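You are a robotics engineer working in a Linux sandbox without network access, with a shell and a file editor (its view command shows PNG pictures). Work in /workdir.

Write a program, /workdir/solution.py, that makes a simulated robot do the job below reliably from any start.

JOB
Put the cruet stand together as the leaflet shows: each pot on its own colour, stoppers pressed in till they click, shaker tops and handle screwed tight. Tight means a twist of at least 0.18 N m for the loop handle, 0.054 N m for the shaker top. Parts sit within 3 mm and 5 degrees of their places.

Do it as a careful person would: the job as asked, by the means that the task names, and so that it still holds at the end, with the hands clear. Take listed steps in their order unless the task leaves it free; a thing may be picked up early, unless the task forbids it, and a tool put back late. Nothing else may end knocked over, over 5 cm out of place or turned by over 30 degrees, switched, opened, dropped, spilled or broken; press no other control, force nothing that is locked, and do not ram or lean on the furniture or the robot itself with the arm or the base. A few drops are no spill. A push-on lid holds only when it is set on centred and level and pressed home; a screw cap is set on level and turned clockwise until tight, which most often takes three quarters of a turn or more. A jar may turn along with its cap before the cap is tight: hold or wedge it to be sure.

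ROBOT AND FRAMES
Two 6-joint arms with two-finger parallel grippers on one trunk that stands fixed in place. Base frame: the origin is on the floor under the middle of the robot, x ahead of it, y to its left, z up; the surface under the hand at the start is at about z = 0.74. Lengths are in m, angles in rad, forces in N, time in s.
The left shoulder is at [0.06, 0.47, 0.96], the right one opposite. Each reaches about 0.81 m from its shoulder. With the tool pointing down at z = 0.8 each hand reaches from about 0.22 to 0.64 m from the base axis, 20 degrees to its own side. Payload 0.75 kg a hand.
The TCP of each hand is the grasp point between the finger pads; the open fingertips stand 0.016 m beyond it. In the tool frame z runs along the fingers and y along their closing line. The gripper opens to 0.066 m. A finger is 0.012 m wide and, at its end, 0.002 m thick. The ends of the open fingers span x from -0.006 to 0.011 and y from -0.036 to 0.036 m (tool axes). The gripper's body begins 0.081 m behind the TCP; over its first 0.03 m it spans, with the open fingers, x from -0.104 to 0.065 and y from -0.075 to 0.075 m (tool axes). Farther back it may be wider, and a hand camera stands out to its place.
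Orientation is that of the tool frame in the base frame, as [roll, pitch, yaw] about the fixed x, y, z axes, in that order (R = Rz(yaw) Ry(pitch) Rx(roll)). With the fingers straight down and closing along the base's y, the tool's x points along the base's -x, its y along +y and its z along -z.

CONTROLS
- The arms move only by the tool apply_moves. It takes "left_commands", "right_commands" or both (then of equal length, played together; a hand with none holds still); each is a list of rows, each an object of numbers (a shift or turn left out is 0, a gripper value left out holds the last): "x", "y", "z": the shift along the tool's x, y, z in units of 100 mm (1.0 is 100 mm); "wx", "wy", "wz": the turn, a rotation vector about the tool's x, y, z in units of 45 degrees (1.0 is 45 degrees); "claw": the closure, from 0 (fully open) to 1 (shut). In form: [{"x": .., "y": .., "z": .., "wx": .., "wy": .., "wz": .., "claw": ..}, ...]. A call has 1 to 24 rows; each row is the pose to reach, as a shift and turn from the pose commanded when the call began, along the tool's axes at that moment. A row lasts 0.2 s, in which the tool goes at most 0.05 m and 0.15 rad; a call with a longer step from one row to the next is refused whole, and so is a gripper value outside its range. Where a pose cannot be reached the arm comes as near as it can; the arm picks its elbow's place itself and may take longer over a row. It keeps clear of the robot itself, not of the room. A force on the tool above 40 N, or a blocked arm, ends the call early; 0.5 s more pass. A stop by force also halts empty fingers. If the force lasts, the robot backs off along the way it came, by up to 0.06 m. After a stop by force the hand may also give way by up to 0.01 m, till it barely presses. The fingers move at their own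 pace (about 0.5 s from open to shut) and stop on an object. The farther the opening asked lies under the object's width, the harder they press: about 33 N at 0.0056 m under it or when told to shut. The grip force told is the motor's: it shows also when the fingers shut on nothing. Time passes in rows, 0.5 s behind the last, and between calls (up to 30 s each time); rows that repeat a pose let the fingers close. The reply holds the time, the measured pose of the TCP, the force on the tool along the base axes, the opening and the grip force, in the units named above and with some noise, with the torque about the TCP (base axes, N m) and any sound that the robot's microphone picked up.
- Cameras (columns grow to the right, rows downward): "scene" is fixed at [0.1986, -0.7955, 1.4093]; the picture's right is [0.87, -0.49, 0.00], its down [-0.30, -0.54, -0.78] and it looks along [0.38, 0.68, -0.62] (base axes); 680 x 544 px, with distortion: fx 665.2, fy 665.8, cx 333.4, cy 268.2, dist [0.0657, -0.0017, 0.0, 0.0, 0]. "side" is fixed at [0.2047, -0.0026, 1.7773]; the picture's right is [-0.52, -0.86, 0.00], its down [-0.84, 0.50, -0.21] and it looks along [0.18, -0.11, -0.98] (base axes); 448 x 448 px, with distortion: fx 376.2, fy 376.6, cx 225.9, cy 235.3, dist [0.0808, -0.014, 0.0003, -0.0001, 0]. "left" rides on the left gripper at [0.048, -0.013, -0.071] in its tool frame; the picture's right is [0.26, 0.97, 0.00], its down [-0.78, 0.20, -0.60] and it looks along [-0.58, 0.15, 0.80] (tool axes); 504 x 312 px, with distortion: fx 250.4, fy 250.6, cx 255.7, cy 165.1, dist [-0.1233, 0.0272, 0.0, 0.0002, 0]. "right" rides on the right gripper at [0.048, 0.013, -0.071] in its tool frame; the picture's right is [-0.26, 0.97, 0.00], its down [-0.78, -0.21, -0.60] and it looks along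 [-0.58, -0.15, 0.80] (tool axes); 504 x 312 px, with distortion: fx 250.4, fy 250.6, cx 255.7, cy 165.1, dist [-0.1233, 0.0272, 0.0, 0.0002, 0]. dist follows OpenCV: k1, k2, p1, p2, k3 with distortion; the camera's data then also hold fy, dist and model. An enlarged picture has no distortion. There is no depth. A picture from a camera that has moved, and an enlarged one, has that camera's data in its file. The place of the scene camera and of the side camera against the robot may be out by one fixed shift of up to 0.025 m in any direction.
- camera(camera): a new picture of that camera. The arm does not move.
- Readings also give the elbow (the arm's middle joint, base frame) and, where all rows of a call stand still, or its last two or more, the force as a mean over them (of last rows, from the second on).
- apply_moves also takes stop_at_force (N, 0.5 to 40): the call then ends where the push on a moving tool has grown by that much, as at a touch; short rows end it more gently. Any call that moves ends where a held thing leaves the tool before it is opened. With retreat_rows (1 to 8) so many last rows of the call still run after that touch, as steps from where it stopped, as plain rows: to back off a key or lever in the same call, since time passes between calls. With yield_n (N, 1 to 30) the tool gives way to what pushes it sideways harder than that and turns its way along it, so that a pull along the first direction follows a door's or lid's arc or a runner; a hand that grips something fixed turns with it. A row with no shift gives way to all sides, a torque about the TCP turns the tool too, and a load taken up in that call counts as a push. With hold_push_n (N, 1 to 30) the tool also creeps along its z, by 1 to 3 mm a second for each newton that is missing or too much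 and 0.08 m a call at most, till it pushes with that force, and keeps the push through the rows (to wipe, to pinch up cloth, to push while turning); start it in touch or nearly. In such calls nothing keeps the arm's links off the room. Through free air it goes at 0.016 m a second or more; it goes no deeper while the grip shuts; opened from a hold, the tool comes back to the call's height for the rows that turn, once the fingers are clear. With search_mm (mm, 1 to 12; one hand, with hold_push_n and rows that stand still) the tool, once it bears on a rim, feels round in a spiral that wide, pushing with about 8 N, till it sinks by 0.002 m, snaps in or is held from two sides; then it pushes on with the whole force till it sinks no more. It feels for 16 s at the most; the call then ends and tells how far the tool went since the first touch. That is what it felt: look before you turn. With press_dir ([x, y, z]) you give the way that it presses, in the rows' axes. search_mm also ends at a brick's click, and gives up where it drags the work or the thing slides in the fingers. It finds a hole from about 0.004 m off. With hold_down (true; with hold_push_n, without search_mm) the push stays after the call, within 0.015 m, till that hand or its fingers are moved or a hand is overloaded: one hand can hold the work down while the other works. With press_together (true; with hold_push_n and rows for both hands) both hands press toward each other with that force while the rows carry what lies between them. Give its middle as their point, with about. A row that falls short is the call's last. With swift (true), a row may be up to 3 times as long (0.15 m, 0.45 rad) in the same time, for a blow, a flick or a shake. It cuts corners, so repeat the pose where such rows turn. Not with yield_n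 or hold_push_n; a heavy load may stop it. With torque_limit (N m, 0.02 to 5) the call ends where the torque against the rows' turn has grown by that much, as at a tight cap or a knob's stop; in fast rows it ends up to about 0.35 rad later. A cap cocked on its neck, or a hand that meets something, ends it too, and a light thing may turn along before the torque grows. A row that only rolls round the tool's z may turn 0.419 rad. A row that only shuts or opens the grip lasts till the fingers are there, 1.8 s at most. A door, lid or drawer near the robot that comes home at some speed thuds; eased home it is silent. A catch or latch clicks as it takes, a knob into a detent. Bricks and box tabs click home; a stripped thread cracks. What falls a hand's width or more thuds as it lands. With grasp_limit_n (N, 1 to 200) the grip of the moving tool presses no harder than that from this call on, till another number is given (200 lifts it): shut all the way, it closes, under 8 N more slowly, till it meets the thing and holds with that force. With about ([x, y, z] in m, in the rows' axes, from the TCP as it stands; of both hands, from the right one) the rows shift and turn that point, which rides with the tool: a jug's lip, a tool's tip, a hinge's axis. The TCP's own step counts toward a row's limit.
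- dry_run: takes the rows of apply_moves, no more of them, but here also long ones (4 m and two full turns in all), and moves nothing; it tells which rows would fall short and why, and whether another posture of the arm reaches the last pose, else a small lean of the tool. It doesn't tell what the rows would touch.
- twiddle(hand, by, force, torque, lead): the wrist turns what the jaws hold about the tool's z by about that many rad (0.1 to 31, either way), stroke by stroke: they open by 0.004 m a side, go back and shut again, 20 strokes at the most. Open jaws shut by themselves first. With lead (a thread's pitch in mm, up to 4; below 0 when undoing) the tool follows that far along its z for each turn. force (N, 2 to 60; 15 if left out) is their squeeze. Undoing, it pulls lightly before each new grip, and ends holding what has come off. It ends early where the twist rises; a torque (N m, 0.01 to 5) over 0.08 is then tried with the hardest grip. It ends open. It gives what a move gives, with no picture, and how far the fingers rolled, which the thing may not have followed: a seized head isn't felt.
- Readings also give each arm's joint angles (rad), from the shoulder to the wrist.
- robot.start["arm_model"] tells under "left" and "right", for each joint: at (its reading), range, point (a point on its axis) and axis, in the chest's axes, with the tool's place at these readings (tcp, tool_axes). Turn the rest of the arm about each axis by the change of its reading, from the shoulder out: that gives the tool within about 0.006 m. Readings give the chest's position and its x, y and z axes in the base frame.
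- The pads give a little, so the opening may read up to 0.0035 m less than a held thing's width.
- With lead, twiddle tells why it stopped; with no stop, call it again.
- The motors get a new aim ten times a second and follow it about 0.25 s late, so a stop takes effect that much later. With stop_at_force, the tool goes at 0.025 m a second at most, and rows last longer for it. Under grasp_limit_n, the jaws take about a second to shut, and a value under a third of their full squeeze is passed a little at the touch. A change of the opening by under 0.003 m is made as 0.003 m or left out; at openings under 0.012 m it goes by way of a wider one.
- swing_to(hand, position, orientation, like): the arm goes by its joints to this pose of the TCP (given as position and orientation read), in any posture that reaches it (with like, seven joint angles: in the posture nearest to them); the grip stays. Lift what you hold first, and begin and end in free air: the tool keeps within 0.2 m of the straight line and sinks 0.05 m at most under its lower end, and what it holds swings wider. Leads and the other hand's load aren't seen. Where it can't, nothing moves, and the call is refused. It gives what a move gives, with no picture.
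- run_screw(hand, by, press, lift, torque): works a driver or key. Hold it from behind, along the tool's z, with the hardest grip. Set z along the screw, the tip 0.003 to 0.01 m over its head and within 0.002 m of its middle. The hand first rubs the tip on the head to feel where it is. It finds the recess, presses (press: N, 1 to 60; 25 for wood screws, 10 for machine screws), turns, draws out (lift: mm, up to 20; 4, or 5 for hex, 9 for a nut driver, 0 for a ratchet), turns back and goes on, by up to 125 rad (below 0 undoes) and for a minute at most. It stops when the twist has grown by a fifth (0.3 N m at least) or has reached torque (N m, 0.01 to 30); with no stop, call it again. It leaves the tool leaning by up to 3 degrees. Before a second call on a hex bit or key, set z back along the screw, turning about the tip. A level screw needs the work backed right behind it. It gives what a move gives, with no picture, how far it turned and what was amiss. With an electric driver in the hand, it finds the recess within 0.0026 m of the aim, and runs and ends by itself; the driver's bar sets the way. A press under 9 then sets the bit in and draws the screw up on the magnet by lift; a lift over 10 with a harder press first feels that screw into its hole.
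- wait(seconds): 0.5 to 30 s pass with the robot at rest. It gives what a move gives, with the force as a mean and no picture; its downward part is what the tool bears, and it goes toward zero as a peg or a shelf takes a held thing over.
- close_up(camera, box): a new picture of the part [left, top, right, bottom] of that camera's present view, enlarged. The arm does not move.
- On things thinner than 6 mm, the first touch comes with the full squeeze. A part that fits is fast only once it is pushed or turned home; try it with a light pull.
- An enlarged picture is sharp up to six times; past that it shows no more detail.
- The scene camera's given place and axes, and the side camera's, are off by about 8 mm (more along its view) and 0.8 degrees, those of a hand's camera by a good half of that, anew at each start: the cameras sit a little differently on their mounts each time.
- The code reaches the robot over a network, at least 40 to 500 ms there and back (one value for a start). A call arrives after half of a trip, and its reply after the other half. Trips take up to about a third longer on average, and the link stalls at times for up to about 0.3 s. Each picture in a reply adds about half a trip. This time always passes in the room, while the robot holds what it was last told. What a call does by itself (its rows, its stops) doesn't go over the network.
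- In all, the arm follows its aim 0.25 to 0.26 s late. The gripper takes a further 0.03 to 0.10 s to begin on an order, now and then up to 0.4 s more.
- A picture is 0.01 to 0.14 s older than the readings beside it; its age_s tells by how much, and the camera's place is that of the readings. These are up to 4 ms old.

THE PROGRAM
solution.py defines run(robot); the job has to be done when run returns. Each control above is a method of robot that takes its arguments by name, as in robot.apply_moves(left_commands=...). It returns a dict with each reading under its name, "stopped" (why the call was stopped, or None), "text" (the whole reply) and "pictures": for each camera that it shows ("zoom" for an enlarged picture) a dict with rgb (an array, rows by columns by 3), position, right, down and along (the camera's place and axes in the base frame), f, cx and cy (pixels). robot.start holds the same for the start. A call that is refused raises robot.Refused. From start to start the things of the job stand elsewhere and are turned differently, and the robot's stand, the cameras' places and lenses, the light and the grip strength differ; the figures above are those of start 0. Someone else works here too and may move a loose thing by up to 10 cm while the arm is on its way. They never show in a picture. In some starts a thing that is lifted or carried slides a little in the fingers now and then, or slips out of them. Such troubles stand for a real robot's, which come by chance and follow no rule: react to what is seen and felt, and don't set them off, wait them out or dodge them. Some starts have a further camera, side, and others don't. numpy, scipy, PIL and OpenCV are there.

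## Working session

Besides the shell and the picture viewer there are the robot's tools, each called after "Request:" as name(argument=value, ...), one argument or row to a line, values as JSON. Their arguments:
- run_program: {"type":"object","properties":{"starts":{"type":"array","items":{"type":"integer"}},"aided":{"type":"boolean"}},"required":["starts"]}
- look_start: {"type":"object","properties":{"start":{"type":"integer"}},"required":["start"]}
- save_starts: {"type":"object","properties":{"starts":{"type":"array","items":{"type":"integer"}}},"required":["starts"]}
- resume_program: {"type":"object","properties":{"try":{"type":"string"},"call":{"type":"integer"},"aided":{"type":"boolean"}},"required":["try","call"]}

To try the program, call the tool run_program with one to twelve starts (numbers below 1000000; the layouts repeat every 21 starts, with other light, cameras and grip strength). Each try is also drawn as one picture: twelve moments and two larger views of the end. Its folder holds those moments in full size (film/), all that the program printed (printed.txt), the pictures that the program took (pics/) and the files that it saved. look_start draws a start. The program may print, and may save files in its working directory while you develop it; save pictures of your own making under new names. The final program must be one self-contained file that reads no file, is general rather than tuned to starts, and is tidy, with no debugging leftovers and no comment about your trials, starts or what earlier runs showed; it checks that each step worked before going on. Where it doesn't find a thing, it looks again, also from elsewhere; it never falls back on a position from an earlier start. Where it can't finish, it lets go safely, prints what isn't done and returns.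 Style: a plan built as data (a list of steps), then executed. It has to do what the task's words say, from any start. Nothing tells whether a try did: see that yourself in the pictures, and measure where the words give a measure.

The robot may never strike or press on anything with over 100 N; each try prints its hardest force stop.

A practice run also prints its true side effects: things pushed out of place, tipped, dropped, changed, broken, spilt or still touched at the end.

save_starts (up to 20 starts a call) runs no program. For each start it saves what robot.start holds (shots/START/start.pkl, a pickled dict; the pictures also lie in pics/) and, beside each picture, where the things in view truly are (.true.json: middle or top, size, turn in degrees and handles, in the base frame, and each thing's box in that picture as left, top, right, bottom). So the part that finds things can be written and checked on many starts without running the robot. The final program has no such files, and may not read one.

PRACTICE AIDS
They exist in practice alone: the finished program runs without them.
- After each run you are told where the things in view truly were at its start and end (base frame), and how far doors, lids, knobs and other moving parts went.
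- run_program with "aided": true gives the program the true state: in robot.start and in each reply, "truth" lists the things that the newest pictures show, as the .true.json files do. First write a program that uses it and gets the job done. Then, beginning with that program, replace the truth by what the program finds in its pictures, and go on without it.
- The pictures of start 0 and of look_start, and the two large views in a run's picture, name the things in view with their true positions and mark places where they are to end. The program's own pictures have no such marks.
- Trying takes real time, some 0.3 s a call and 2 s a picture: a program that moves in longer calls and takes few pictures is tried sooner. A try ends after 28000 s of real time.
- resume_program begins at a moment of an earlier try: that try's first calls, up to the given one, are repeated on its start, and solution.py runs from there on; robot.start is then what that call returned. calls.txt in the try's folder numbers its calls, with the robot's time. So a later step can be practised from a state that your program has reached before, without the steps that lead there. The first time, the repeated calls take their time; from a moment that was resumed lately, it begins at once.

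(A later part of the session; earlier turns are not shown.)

Request:
run_program(
  starts=[0],
  aided=true,
)

```text
start 0: the program ran to its end; ended at 7 s after 12 calls; force stops 0; side effects: none; picture: runs/003_start0/film.png
truly, at the start (base frame, m): cruet base middle [0.631, -0.092, 0.777], turned 91.0 degrees; spacer collar middle [0.356, -0.363, 0.755], turned -88.0 degrees; ring gallery middle [0.549, 0.096, 0.75], turned 93.0 degrees; oil cruet middle [0.598, -0.263, 0.794], turned -116.0 degrees; vinegar cruet middle [0.577, -0.342, 0.794], turned -126.0 degrees; sauce cruet middle [0.711, -0.421, 0.794], turned -6.0 degrees; salt shaker middle [0.634, -0.421, 0.77], turned 70.0 degrees; mustard crock middle [0.494, -0.359, 0.766], turned -59.0 degrees; mustard liner middle [0.421, -0.42, 0.765], turned 39.0 degrees; mustard lid middle [0.528, -0.423, 0.753], turned -69.0 degrees; pepper shaker middle [0.691, -0.294, 0.77], turned 60.0 degrees; loop handle middle [0.306, -0.06, 0.747], turned 34.0 degrees; oil stopper middle [0.364, 0.24, 0.75], turned 133.0 degrees; vinegar stopper middle [0.291, 0.032, 0.75], turned -155.0 degrees; sauce stopper middle [0.307, 0.184, 0.75], turned -41.0 degrees; shaker top middle [0.443, -0.28, 0.75], turned 12.0 degrees
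truly, at the end (base frame, m): cruet base middle [0.631, -0.092, 0.777], turned 91.0 degrees; spacer collar middle [0.356, -0.363, 0.755], turned -88.0 degrees; ring gallery middle [0.549, 0.096, 0.75], turned 93.0 degrees; oil cruet middle [0.598, -0.263, 0.794], turned -116.0 degrees; vinegar cruet middle [0.577, -0.342, 0.794], turned -126.0 degrees; sauce cruet middle [0.711, -0.421, 0.794], turned -6.0 degrees; salt shaker middle [0.634, -0.421, 0.77], turned 70.0 degrees; mustard crock middle [0.494, -0.359, 0.766], turned -59.0 degrees; mustard liner middle [0.421, -0.42, 0.765], turned 39.0 degrees; mustard lid middle [0.528, -0.423, 0.753], turned -69.0 degrees; pepper shaker middle [0.691, -0.294, 0.77], turned 60.0 degrees; loop handle middle [0.306, -0.06, 0.747], turned 34.0 degrees; oil stopper middle [0.364, 0.24, 0.75], turned 133.0 degrees; vinegar stopper middle [0.291, 0.032, 0.75], turned -155.0 degrees; sauce stopper middle [0.307, 0.184, 0.75], turned -41.0 degrees; shaker top middle [0.443, -0.28, 0.75], turned 12.0 degrees
 'foot_top_z': [0.74, 0.77]}, {'name': 'ring gallery', 'centre': [0.549, 0.096, 0.75], 'size': [0.147, 0.159, 0.02], 'yaw': 93.0, 'tilt': 0, 'foot_top_z': [0.74, 0.76]}, {'name': 'oil cruet', 'centre': [0.598, -0.263, 0.794], 'size': [0.042, 0.041, 0.108], 'yaw': -116.0, 'tilt': 0, 'foot_top_z': [0.74, 0.848]}, {'name': 'vinegar cruet', 'centre': [0.577, -0.342, 0.794], 'size': [0.042, 0.041, 0.108], 'yaw': -126.0, 'tilt': 0, 'foot_top_z': [0.74, 0.848]}, {'name': 'sauce cruet', 'centre': [0.711, -0.421, 0.794], 'size': [0.042, 0.041, 0.108], 'yaw': -6.0, 'tilt': 0, 'foot_top_z': [0.74, 0.848]}, {'name': 'salt shaker', 'centre': [0.634, -0.421, 0.77], 'size': [0.036, 0.035, 0.061], 'yaw': 70.0, 'tilt': 0, 'foot_top_z': [0.74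, 0.801]}, {'name': 'mustard crock', 'centre': [0.494, -0.359, 0.766], 'size': [0.036, 0.035, 0.052], 'yaw': -59.0, 'tilt': 0, 'foot_top_z': [0.74, 0.792]}, {'name': 'mustard liner', 'centre': [0.421, -0.42, 0.765], 'size': [0.036, 0.035, 0.051], 'yaw': 39.0, 'tilt': 0, 'foot_top_z': [0.74, 0.791]}, {'name': 'mustard lid', 'centre': [0.528, -0.423, 0.753], 'size': [0.036, 0.035, 0.027], 'yaw': -69.0, 'tilt': 0, 'foot_top_z': [0.74, 0.767]}, {'name': 'pepper shaker', 'centre': [0.691, -0.294, 0.77], 'size': [0.036, 0.035, 0.061], 'yaw': 60.0, 'tilt': 0, 'foot_top_z': [0.74, 0.801]}, {'name': 'loop handle', 'centre': [0.306, -0.06, 0.747], 'size': [0.052, 0.024, 0.143], 'yaw': 34.0, 'tilt': 92, 'foot_top_z': [0.731, 0.762]}, {'name': 'oil stopper', 'centre': [0.364, 0.24, 0.75], 'size': [0.021, 0.021, 0.035], 'yaw': 133.0, 'tilt': 92, 'foot_top_z': [0.737, 0.763]}, {'name': 'vinegar stopper', 'centre': [0.291, 0.032, 0.75], 'size': [0.021, 0.021, 0.035], 'yaw': -155.0, 'tilt': 92, 'foot_top_z': [0.737, 0.763]}, {'name': 'sauce stopper', 'centre': [0.307, 0.184, 0.75], 'size': [0.021, 0.021, 0.035], 'yaw': -41.0, 'tilt': 92, 'foot_top_z': [0.738, 0.762]}, {'name': 'shaker top', 'centre': [0.443, -0.28, 0.75], 'size': [0.036, 0.035, 0.02], 'yaw': 12.0, 'tilt': 0, 'foot_top_z': [0.74, 0.76]}]
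['Refused', '__class__', '__delattr__', '__dict__', '__dir__', '__doc__', '__eq__', '__firstlineno__', '__format__', '__ge__', '__getattr__', '__getattribute__', '__getstate__', '__gt__', '__hash__', '__init__', '__init_subclass__', '__le__', '__lt__', '__module__', '__ne__', '__new__', '__reduce__', '__reduce_ex__', '__repr__', '__setattr__', '__sizeof__', '__static_attributes__', '__str__', '__subclasshook__', '__weakref__', '_answer', '_n', 'start']
```

```bash
cd /workdir; ls -R runs | head -70; head -c 5000 runs/003_start0/printed.txt; cat runs/003_start0/calls.txt
```

```text
runs:
003_start0

runs/003_start0:
a_zoom.png
b_zoom.png
c_zoom.png
calls.txt
d_zoom.png
e_zoom.png
f_zoom.png
film
film.png
g_zoom.png
h_zoom.png
i_zoom.png
j_zoom.png
k_left.png
pics
printed.txt
solution.py

runs/003_start0/film:
00_0s.png
01_0s.png
02_0s.png
03_6s.png
04_6s.png
05_6s.png
06_6s.png
07_6s.png
08_6s.png
09_7s.png
10_7s.png
11_7s.png

runs/003_start0/pics:
000_left.json
000_left.png
000_right.json
000_right.png
000_scene.json
000_scene.png
000_side.json
000_side.png
001_zoom.json
001_zoom.png
002_zoom.json
002_zoom.png
003_zoom.json
003_zoom.png
004_zoom.json
004_zoom.png
005_zoom.json
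005_zoom.png
006_zoom.json
006_zoom.png
007_zoom.json
007_zoom.png
008_zoom.json
008_zoom.png
009_zoom.json
009_zoom.png
010_zoom.json
010_zoom.png
011_left.json
011_left.png
a zoom (545, 680, 3) {'position': array([ 0.1986, -0.7955,  1.4093]), 'right': array([ 0.8721, -0.4894,  0.    ]), 'down': array([-0.3036, -0.541 , -0.7844]), 'along': array([ 0.3838,  0.684 , -0.6203]), 'f': 1217.8, 'cx': 50.3, 'cy': 414.1, 'age_s': 0.095}
1.83 times; it has an f, cx and cy of its own
b zoom (545, 680, 3) {'position': array([ 0.1986, -0.7955,  1.4093]), 'right': array([ 0.8721, -0.4894,  0.    ]), 'down': array([-0.3036, -0.541 , -0.7844]), 'along': array([ 0.3838,  0.684 , -0.6203]), 'f': 3050.5, 'cx': -349.7, 'cy': 991.5, 'age_s': 0.073}
4.59 times; it has an f, cx and cy of its own
c zoom (545, 680, 3) {'position': array([ 0.1986, -0.7955,  1.4093]), 'right': array([ 0.8721, -0.4894,  0.    ]), 'down': array([-0.3036, -0.541 , -0.7844]), 'along': array([ 0.3838,  0.684 , -0.6203]), 'f': 3044.2, 'cx': -819.3, 'cy': 717.0, 'age_s': 0.101}
4.58 times; it has an f, cx and cy of its own
d zoom (545, 680, 3) {'position': array([ 0.1986, -0.7955,  1.4093]), 'right': array([ 0.8721, -0.4894,  0.    ]), 'down': array([-0.3036, -0.541 , -0.7844]), 'along': array([ 0.3838,  0.684 , -0.6203]), 'f': 2603.0, 'cx': -94.8, 'cy': 577.3, 'age_s': 0.108}
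3.91 times; it has an f, cx and cy of its own
e zoom (545, 680, 3) {'position': array([ 0.1986, -0.7955,  1.4093]), 'right': array([ 0.8721, -0.4894,  0.    ]), 'down': array([-0.3036, -0.541 , -0.7844]), 'along': array([ 0.3838,  0.684 , -0.6203]), 'f': 2429.1, 'cx': -425.7, 'cy': 320.4, 'age_s': 0.106}
3.65 times; it has an f, cx and cy of its own
f zoom (545, 680, 3) {'position': array([ 0.1986, -0.7955,  1.4093]), 'right': array([ 0.8721, -0.4894,  0.    ]), 'down': array([-0.3036, -0.541 , -0.7844]), 'along': array([ 0.3838,  0.684 , -0.6203]), 'f': 2426.4, 'cx': 968.5, 'cy': 247.8, 'age_s': 0.067}
3.65 times; it has an f, cx and cy of its own
g zoom (545, 680, 3) {'position': array([ 0.1986, -0.7955,  1.4093]), 'right': array([ 0.8721, -0.4894,  0.    ]), 'down': array([-0.3036, -0.541 , -0.7844]), 'along': array([ 0.3838,  0.684 , -0.6203]), 'f': 3632.8, 'cx': 195.1, 'cy': 317.0, 'age_s': 0.065}
5.46 times; it has an f, cx and cy of its own
h zoom (545, 680, 3) {'position': array([ 0.1986, -0.7955,  1.4093]), 'right': array([ 0.8721, -0.4894,  0.    ]), 'down': array([-0.3036, -0.541 , -0.7844]), 'along': array([ 0.3838,  0.684 , -0.6203]), 'f': 4319.8, 'cx': 831.6, 'cy': 552.5, 'age_s': 0.052}
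6.49 times; it has an f, cx and cy of its own
i zoom (545, 680, 3) {'position': array([ 0.1986, -0.7955,  1.4093]), 'right': array([ 0.8721, -0.4894,  0.    ]), 'down': array([-0.3036, -0.541 , -0.7844]), 'along': array([ 0.3838,  0.684 , -0.6203]), 'f': 2266.1, 'cx': 283.7, 'cy': -207.0, 'age_s': 0.107}
3.41 times; it has an f, cx and cy of its own
j zoom (313, 504, 3) {'position': array([ 0.3329, -0.3525,  1.1572]), 'right': array([ 0.2542,  0.9671, -0.0086]), 'down': array([ 0.7865, -0.2015,  0.5838]), 'along': array([ 0.5628, -0.1551, -0.8119]), 'f': 350.3, 'cx': 206.8, 'cy': 218.2, 'age_s': 0.044}
1.40 times; it has an f, cx and cy of its own
k left (312, 504, 3) {'position': array([0.3041, 0.022 , 1.0845]), 'right': array([-0.2536,  0.967 ,  0.0224]), 'down': array([0.7813, 0.1911, 0.5942]), 'along': array([ 0.5704,  0.1681, -0.804 ]), 'f': 250.4, 'cx': 255.7, 'cy': 165.1, 'fy': 250.6, 'dist': array([-0.1233,  0.0272,  0.    ,  0.0002,  0.    ]), 'model': 'radial', 'age_s': 0.044}
taken
clock: 6.7
left_position: [0.3509, 0.0372, 1.0236]
left_orientation: [3.119, -0.011, 3.138]
left_force: [-2.4, 5.3, -2.3]
left_torque: [-0.01, -0.02, 0.0]
left_finger_gap: 0.0659
left_finger_force: 0.0
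left_joint angles: [0.981, 0.674, 0.0, 0.675, -0.003, 1.817, 0.976]
left_elbow: [0.1898, 0.2759, 1.157]
right_position: [0.3796, -0.3646, 1.0852]
right_orientation: [-3.138, -0.019, 3.141]
right_force: [0.4, 0.9, -0.9]
right_torque: [0.03, -0.05, 0.0]
right_finger_gap: 0.0659
right_finger_force: 0.1
right_joint angles: [0.318, -0.061, 0.0, 1.56, 0.003, 1.662, 0.316]
right_elbow: [0.0989, -0.4571, 1.2629]
left joints allow a turn about the tool's z of: [4.014, -2.094]
chest position: [0.0002, -0.0, 0.9602]
chest axes: [[1.0, 0.0, 0.0], [0.0, 1.0, 0.0], [0.0, 0.0, 1.0]]
dict_keys(['stopped', 'text', 'clock', 'left_position', 'left_orientation', 'left_force', 'left_torque', 'left_finger_gap', 'left_finger_force', 'left_joint angles', 'left_elbow', 'right_position', 'right_orientation', 'right_force', 'right_torque', 'right_finger_gap', 'right_finger_force', 'right_joint angles', 'right_elbow', 'chest position', 'chest axes', 'truth', 'pictures', 'arm_model'])
[{'name': 'cruet base', 'centre': [0.631, -0.092, 0.777], 'size': [0.171, 0.172, 0.074], 'yaw': 91.0, 'tilt': 0, 'foot_top_z': [0.74, 0.814]}, {'name': 'spacer collar', 'centre': [0.356, -0.363, 0.755], 'size': [0.02, 0.019, 0.03], 'yaw': -88.0, 'tilt': 0, 'foot_top_z': [0.74, 0.77]}, {'name': 'ring gallery', 'centre': [0.549, 0.096, 0.75], 'size': [0.147, 0.159, 0.02], 'yaw': 93.0, 'tilt': 0, 'foot_top_z': [0.74, 0.76]1 0.2 s close_up
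2 0.7 s close_up
3 1.3 s close_up
4 1.8 s close_up
5 2.4 s close_up
6 2.9 s close_up
7 3.5 s close_up
8 4.0 s close_up
9 4.5 s close_up
10 5.0 s close_up
11 5.5 s camera
12 6.7 s apply_moves
```

View /workdir/runs/003_start0/film.png

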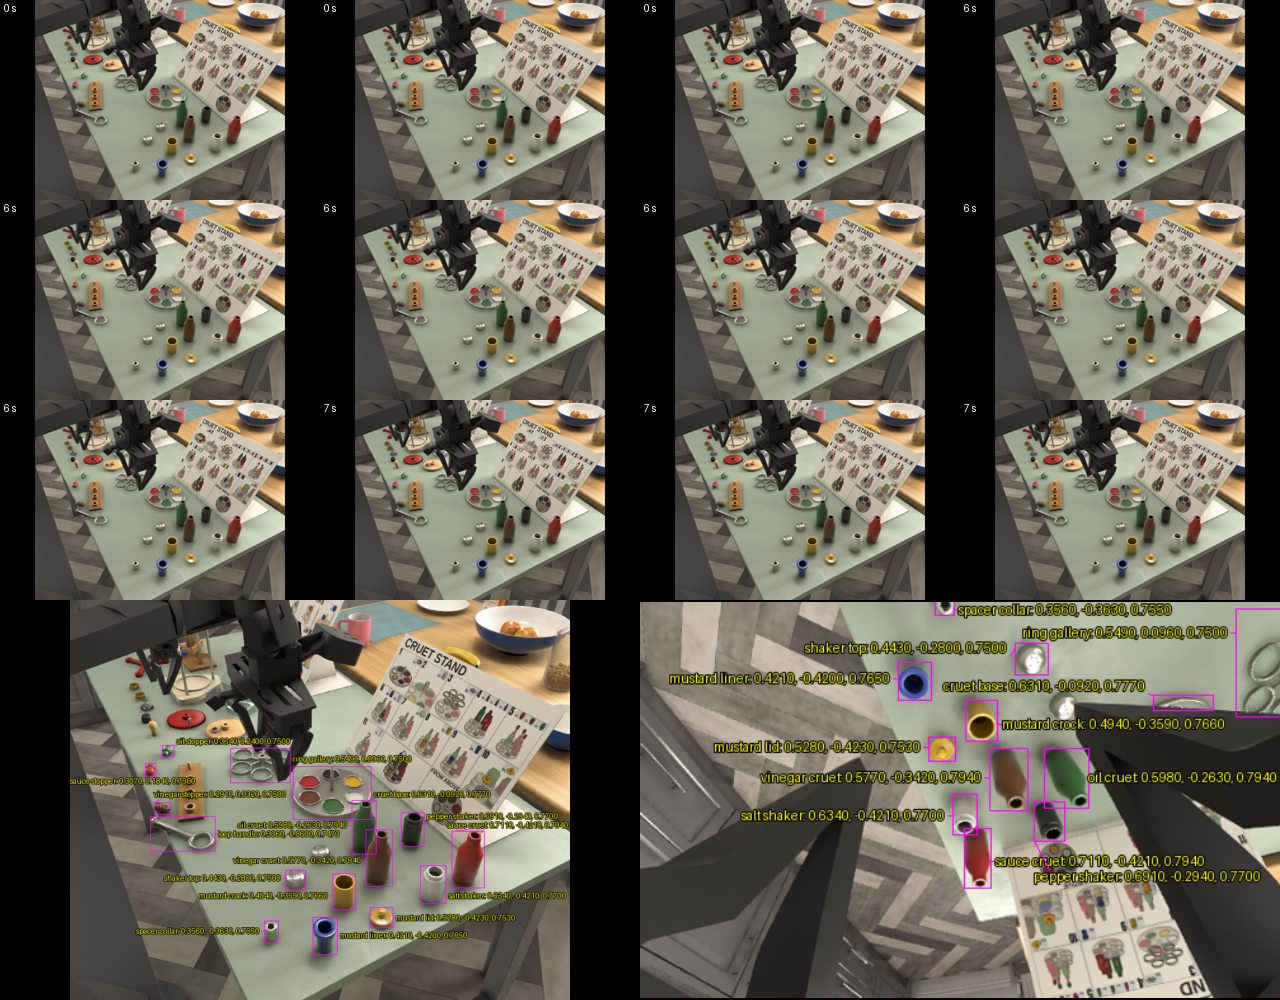

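```bash
cd /workdir/runs/003_start0; python3 -c "
import cv2,numpy as np
r=lambda n: cv2.imread(n+'_zoom.png')
cv2.imwrite('/workdir/tmp/leaf.png',np.vstack([np.hstack([r('b'),r('c')]),np.hstack([r('d'),r('e')])]))
cv2.imwrite('/workdir/tmp/parts.png',np.vstack([np.hstack([r('f'),r('g')]),np.hstack([r('h'),r('i')])]))
"
```

```text
(no output)
```

View /workdir/tmp/leaf.png

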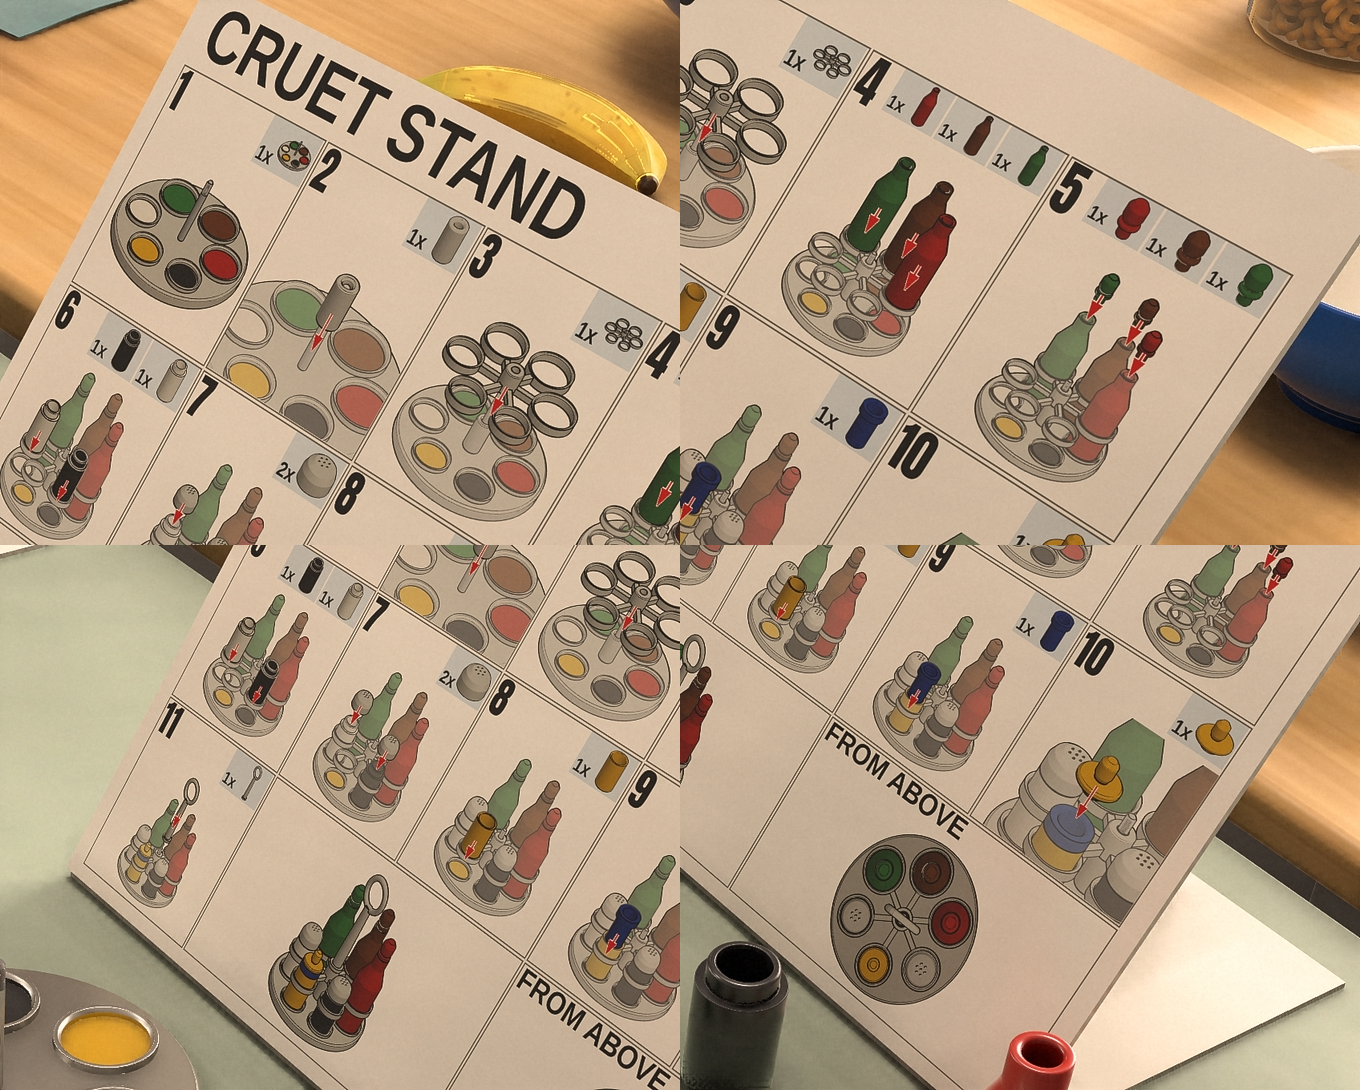

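View /workdir/tmp/parts.png

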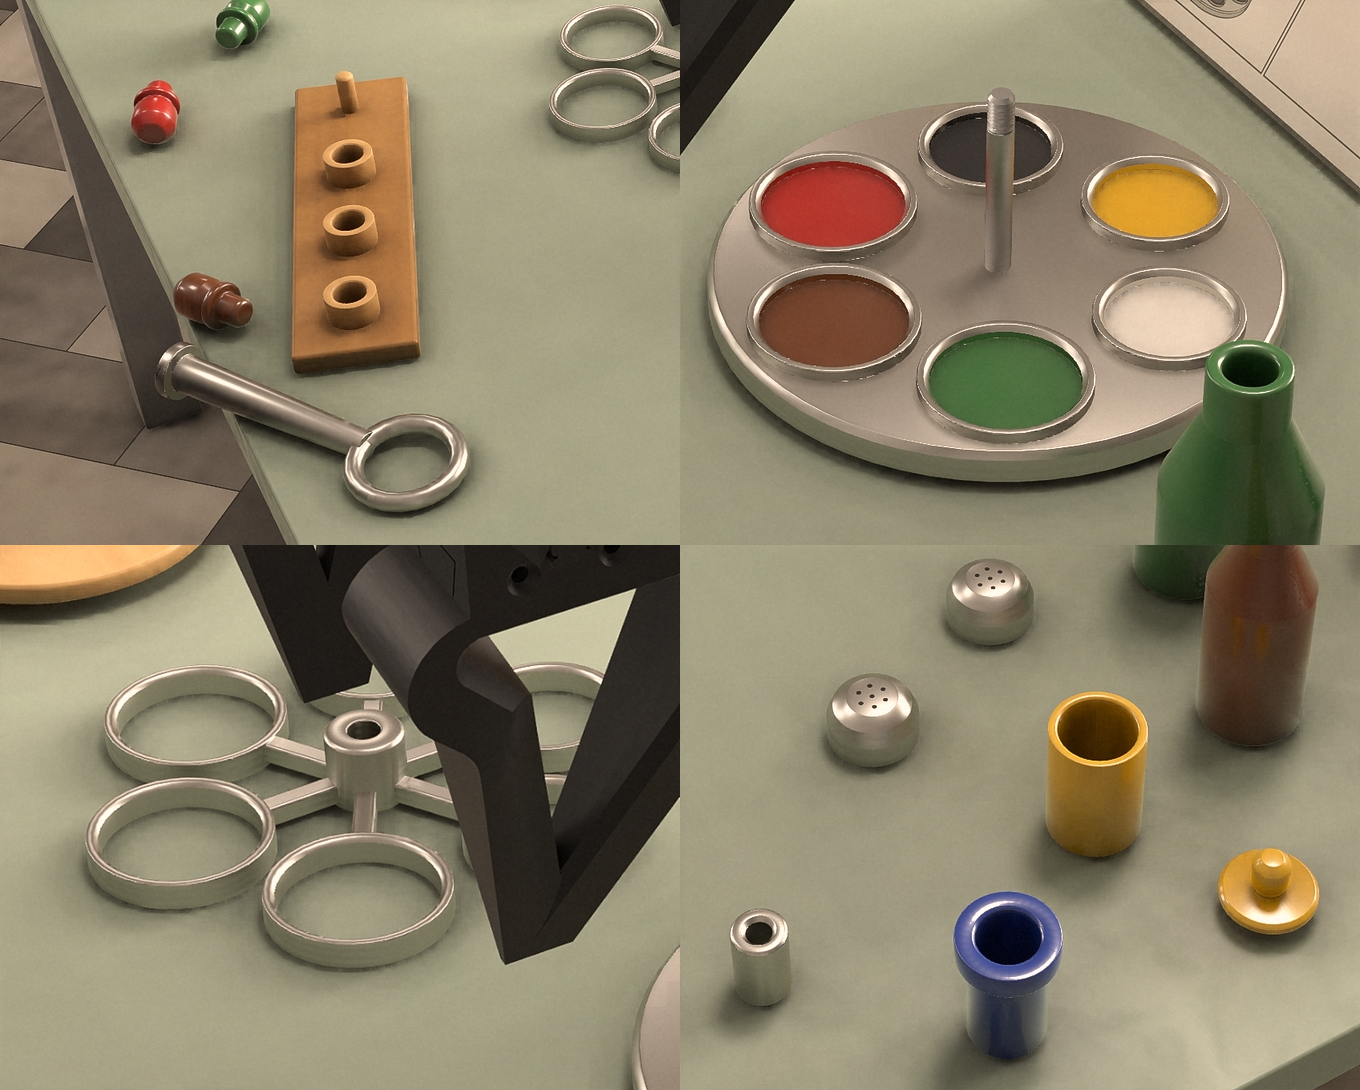

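```bash
cd /workdir; cat > tmp/lay.py <<'EOF'
import json,glob,numpy as np,cv2
def truth(i):
    T={}
    for c in ['scene','side','left','right']:
        try: d=json.load(open(f'/workdir/shots/{i}/pics/000_{c}.true.json'))
        except: continue
        for t in d['things']:
            T.setdefault((t['name'],tuple(t['centre'])),t)
    return list(T.values())
if __name__=='__main__':
    names={}
    for i in range(40):
        T=truth(i)
        for t in T: names.setdefault(t['name'],[]).append((i,t))
    for n,l in names.items():
        c=np.array([t['centre'] for i,t in l]); 
        dr=np.hypot(c[:,0]-.06,c[:,1]+.47); dl=np.hypot(c[:,0]-.06,c[:,1]-.47)
        print(f"{n:18s} n={len(l)} x {c[:,0].min():.2f}..{c[:,0].max():.2f} y {c[:,1].min():.2f}..{c[:,1].max():.2f} z {c[:,2].min():.3f}..{c[:,2].max():.3f} dR {dr.min():.2f}..{dr.max():.2f} dL {dl.min():.2f}..{dl.max():.2f} best {np.minimum(dr,dl).max():.2f}", set(tuple(t['size']) for i,t in l), sorted(set(t['tilt'] for i,t in l)))
    for i,t in names['cruet base']:
        c=t['centre']; print(i,c,t['yaw'],round(np.hypot(c[0]-.06,c[1]+.47),3),round(np.hypot(c[0]-.06,c[1]-.47),3))
EOF
python3 tmp/lay.py
```

```text
cruet base         n=40 x 0.46..0.63 y -0.09..0.28 z 0.777..0.777 dR 0.57..0.90 dL 0.54..0.80 best 0.71 {(0.171, 0.172, 0.074)} [0]
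spacer collar      n=40 x 0.30..0.68 y -0.36..0.50 z 0.755..0.755 dR 0.31..1.01 dL 0.28..0.88 best 0.73 {(0.02, 0.019, 0.03)} [0]
ring gallery       n=40 x 0.48..0.66 y 0.10..0.52 z 0.750..0.750 dR 0.75..1.12 dL 0.47..0.67 best 0.67 {(0.147, 0.159, 0.02)} [0]
oil cruet          n=40 x 0.28..0.75 y -0.33..0.12 z 0.794..0.794 dR 0.32..0.79 dL 0.50..1.06 best 0.70 {(0.042, 0.041, 0.108)} [0]
vinegar cruet      n=40 x 0.31..0.72 y -0.34..0.07 z 0.794..0.794 dR 0.31..0.85 dL 0.76..1.02 best 0.77 {(0.042, 0.041, 0.108)} [0]
sauce cruet        n=40 x 0.30..0.71 y -0.42..0.11 z 0.794..0.794 dR 0.38..0.82 dL 0.67..1.10 best 0.77 {(0.042, 0.041, 0.108)} [0]
salt shaker        n=40 x 0.30..0.65 y -0.42..0.09 z 0.770..0.770 dR 0.35..0.81 dL 0.49..1.06 best 0.70 {(0.036, 0.035, 0.061)} [0]
mustard crock      n=40 x 0.29..0.72 y -0.39..0.03 z 0.766..0.766 dR 0.29..0.72 dL 0.57..0.98 best 0.72 {(0.036, 0.035, 0.052)} [0]
mustard liner      n=40 x 0.28..0.68 y -0.42..0.12 z 0.765..0.765 dR 0.34..0.70 dL 0.41..0.96 best 0.70 {(0.036, 0.035, 0.051)} [0]
mustard lid        n=40 x 0.28..0.74 y -0.42..0.12 z 0.753..0.753 dR 0.32..0.70 dL 0.41..1.04 best 0.70 {(0.036, 0.035, 0.027)} [0]
pepper shaker      n=40 x 0.28..0.71 y -0.34..0.12 z 0.770..0.770 dR 0.33..0.74 dL 0.53..1.04 best 0.74 {(0.036, 0.035, 0.061)} [0]
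loop handle        n=40 x 0.30..0.49 y -0.06..0.39 z 0.747..0.756 dR 0.48..0.91 dL 0.27..0.61 best 0.56 {(0.052, 0.024, 0.143)} [87, 89, 90, 91, 92, 93, 95, 97, 98, 100]
oil stopper        n=40 x 0.30..0.53 y -0.02..0.34 z 0.750..0.760 dR 0.54..0.89 dL 0.29..0.61 best 0.61 {(0.021, 0.021, 0.035)} [92]
vinegar stopper    n=40 x 0.27..0.49 y -0.16..0.47 z 0.750..0.750 dR 0.44..1.03 dL 0.32..0.76 best 0.57 {(0.021, 0.021, 0.035)} [92]
sauce stopper      n=40 x 0.26..0.54 y -0.22..0.42 z 0.750..0.756 dR 0.37..0.95 dL 0.29..0.78 best 0.55 {(0.021, 0.021, 0.035)} [92, 105, 132]
shaker top         n=40 x 0.27..0.56 y -0.29..0.20 z 0.750..0.750 dR 0.32..0.72 dL 0.36..0.88 best 0.55 {(0.036, 0.035, 0.02)} [0]
0 [0.631, -0.092, 0.777] 91.0 0.685 0.801
1 [0.552, -0.024, 0.777] -75.0 0.664 0.697
2 [0.501, -0.085, 0.777] -93.0 0.585 0.709
3 [0.49, 0.066, 0.777] -99.0 0.687 0.59
4 [0.54, -0.02, 0.777] -90.0 0.658 0.686
5 [0.494, 0.034, 0.777] -91.0 0.665 0.615
6 [0.54, 0.08, 0.777] -90.0 0.73 0.618
7 [0.54, -0.02, 0.777] -90.0 0.658 0.686
8 [0.586, 0.0, 0.777] -21.0 0.705 0.705
9 [0.624, 0.101, 0.777] 1.0 0.803 0.674
10 [0.48, -0.086, 0.777] -91.0 0.569 0.697
11 [0.561, 0.275, 0.777] 153.0 0.898 0.538
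12 [0.503, -0.057, 0.777] 16.0 0.606 0.688
13 [0.5, 0.055, 0.777] -85.0 0.685 0.605
14 [0.536, -0.04, 0.777] -93.0 0.641 0.698
15 [0.471, -0.05, 0.777] -86.0 0.588 0.663
16 [0.604, 0.119, 0.777] 88.0 0.802 0.647
17 [0.576, -0.017, 0.777] -97.0 0.687 0.71
18 [0.464, -0.059, 0.777] -2.0 0.576 0.666
19 [0.554, 0.057, 0.777] 25.0 0.722 0.644
20 [0.49, 0.03, 0.777] -90.0 0.659 0.615
21 [0.631, -0.092, 0.777] 91.0 0.685 0.801
22 [0.552, -0.024, 0.777] -75.0 0.664 0.697
23 [0.501, -0.085, 0.777] -93.0 0.585 0.709
24 [0.49, 0.066, 0.777] -99.0 0.687 0.59
25 [0.54, -0.02, 0.777] -90.0 0.658 0.686
26 [0.494, 0.034, 0.777] -91.0 0.665 0.615
27 [0.54, 0.08, 0.777] -90.0 0.73 0.618
28 [0.54, -0.02, 0.777] -90.0 0.658 0.686
29 [0.586, 0.0, 0.777] -21.0 0.705 0.705
30 [0.624, 0.101, 0.777] 1.0 0.803 0.674
31 [0.48, -0.086, 0.777] -91.0 0.569 0.697
32 [0.561, 0.275, 0.777] 153.0 0.898 0.538
33 [0.503, -0.057, 0.777] 16.0 0.606 0.688
34 [0.5, 0.055, 0.777] -85.0 0.685 0.605
35 [0.536, -0.04, 0.777] -93.0 0.641 0.698
36 [0.471, -0.05, 0.777] -86.0 0.588 0.663
37 [0.604, 0.118, 0.777] 88.0 0.801 0.648
38 [0.576, -0.017, 0.777] -97.0 0.687 0.71
39 [0.464, -0.059, 0.777] -2.0 0.576 0.666
```

```bash
cd /workdir; cat > tmp/ortho.py <<'EOF'
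import json,pickle,numpy as np,cv2,sys
sys.path.insert(0,'/workdir/tmp')
from lay import truth
def proj(p,P):
    d=P-p['position']; x=d@p['right']; y=d@p['down']; z=d@p['along']
    x=x/z;y=y/z;r2=x*x+y*y
    k=p.get('dist',np.zeros(5)); s=1+k[0]*r2+k[1]*r2*r2
    return np.stack([p['cx']+p['f']*x*s,p['cy']+p.get('fy',p['f'])*y*s],-1)
S=500
X,Y=np.meshgrid(np.arange(0.95,0.15,-1/S),np.arange(0.65,-0.6,-1/S),indexing='ij')
def px(x,y): return (int((0.65-y)*S),int((0.95-x)*S))
ims=[]
for i in range(21):
    d=pickle.load(open(f'/workdir/shots/{i}/start.pkl','rb'))
    p=d['pictures']['side']
    uv=proj(p,np.stack([X,Y,0*X+.74],-1)).astype(np.float32)
    im=cv2.remap(p['rgb'][:,:,::-1].copy(),uv[...,0],uv[...,1],cv2.INTER_CUBIC)
    for s in (1,-1):
        for r in (0.6,0.72): cv2.circle(im,px(.06,.47*s),int(r*S),(255,255,0) if r<.7 else (255,0,255),1)
    for t in truth(i):
        c=t['centre']; n=t['name']
        cv2.circle(im,px(c[0],c[1]),int(max(t['size'][:2])/2*S),(0,255,255),1)
    cv2.putText(im,str(i),(10,30),0,1,(0,255,255),2)
    ims.append(im)
ims+= [ims[0]*0]*3
for k in range(2):
    l=ims[k*12:k*12+12]
    cv2.imwrite(f'/workdir/tmp/or{k}.png',np.vstack([np.hstack(l[j*3:j*3+3]) for j in range(4)]))
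EOF
python3 tmp/ortho.py
```

```text
(no output)
```

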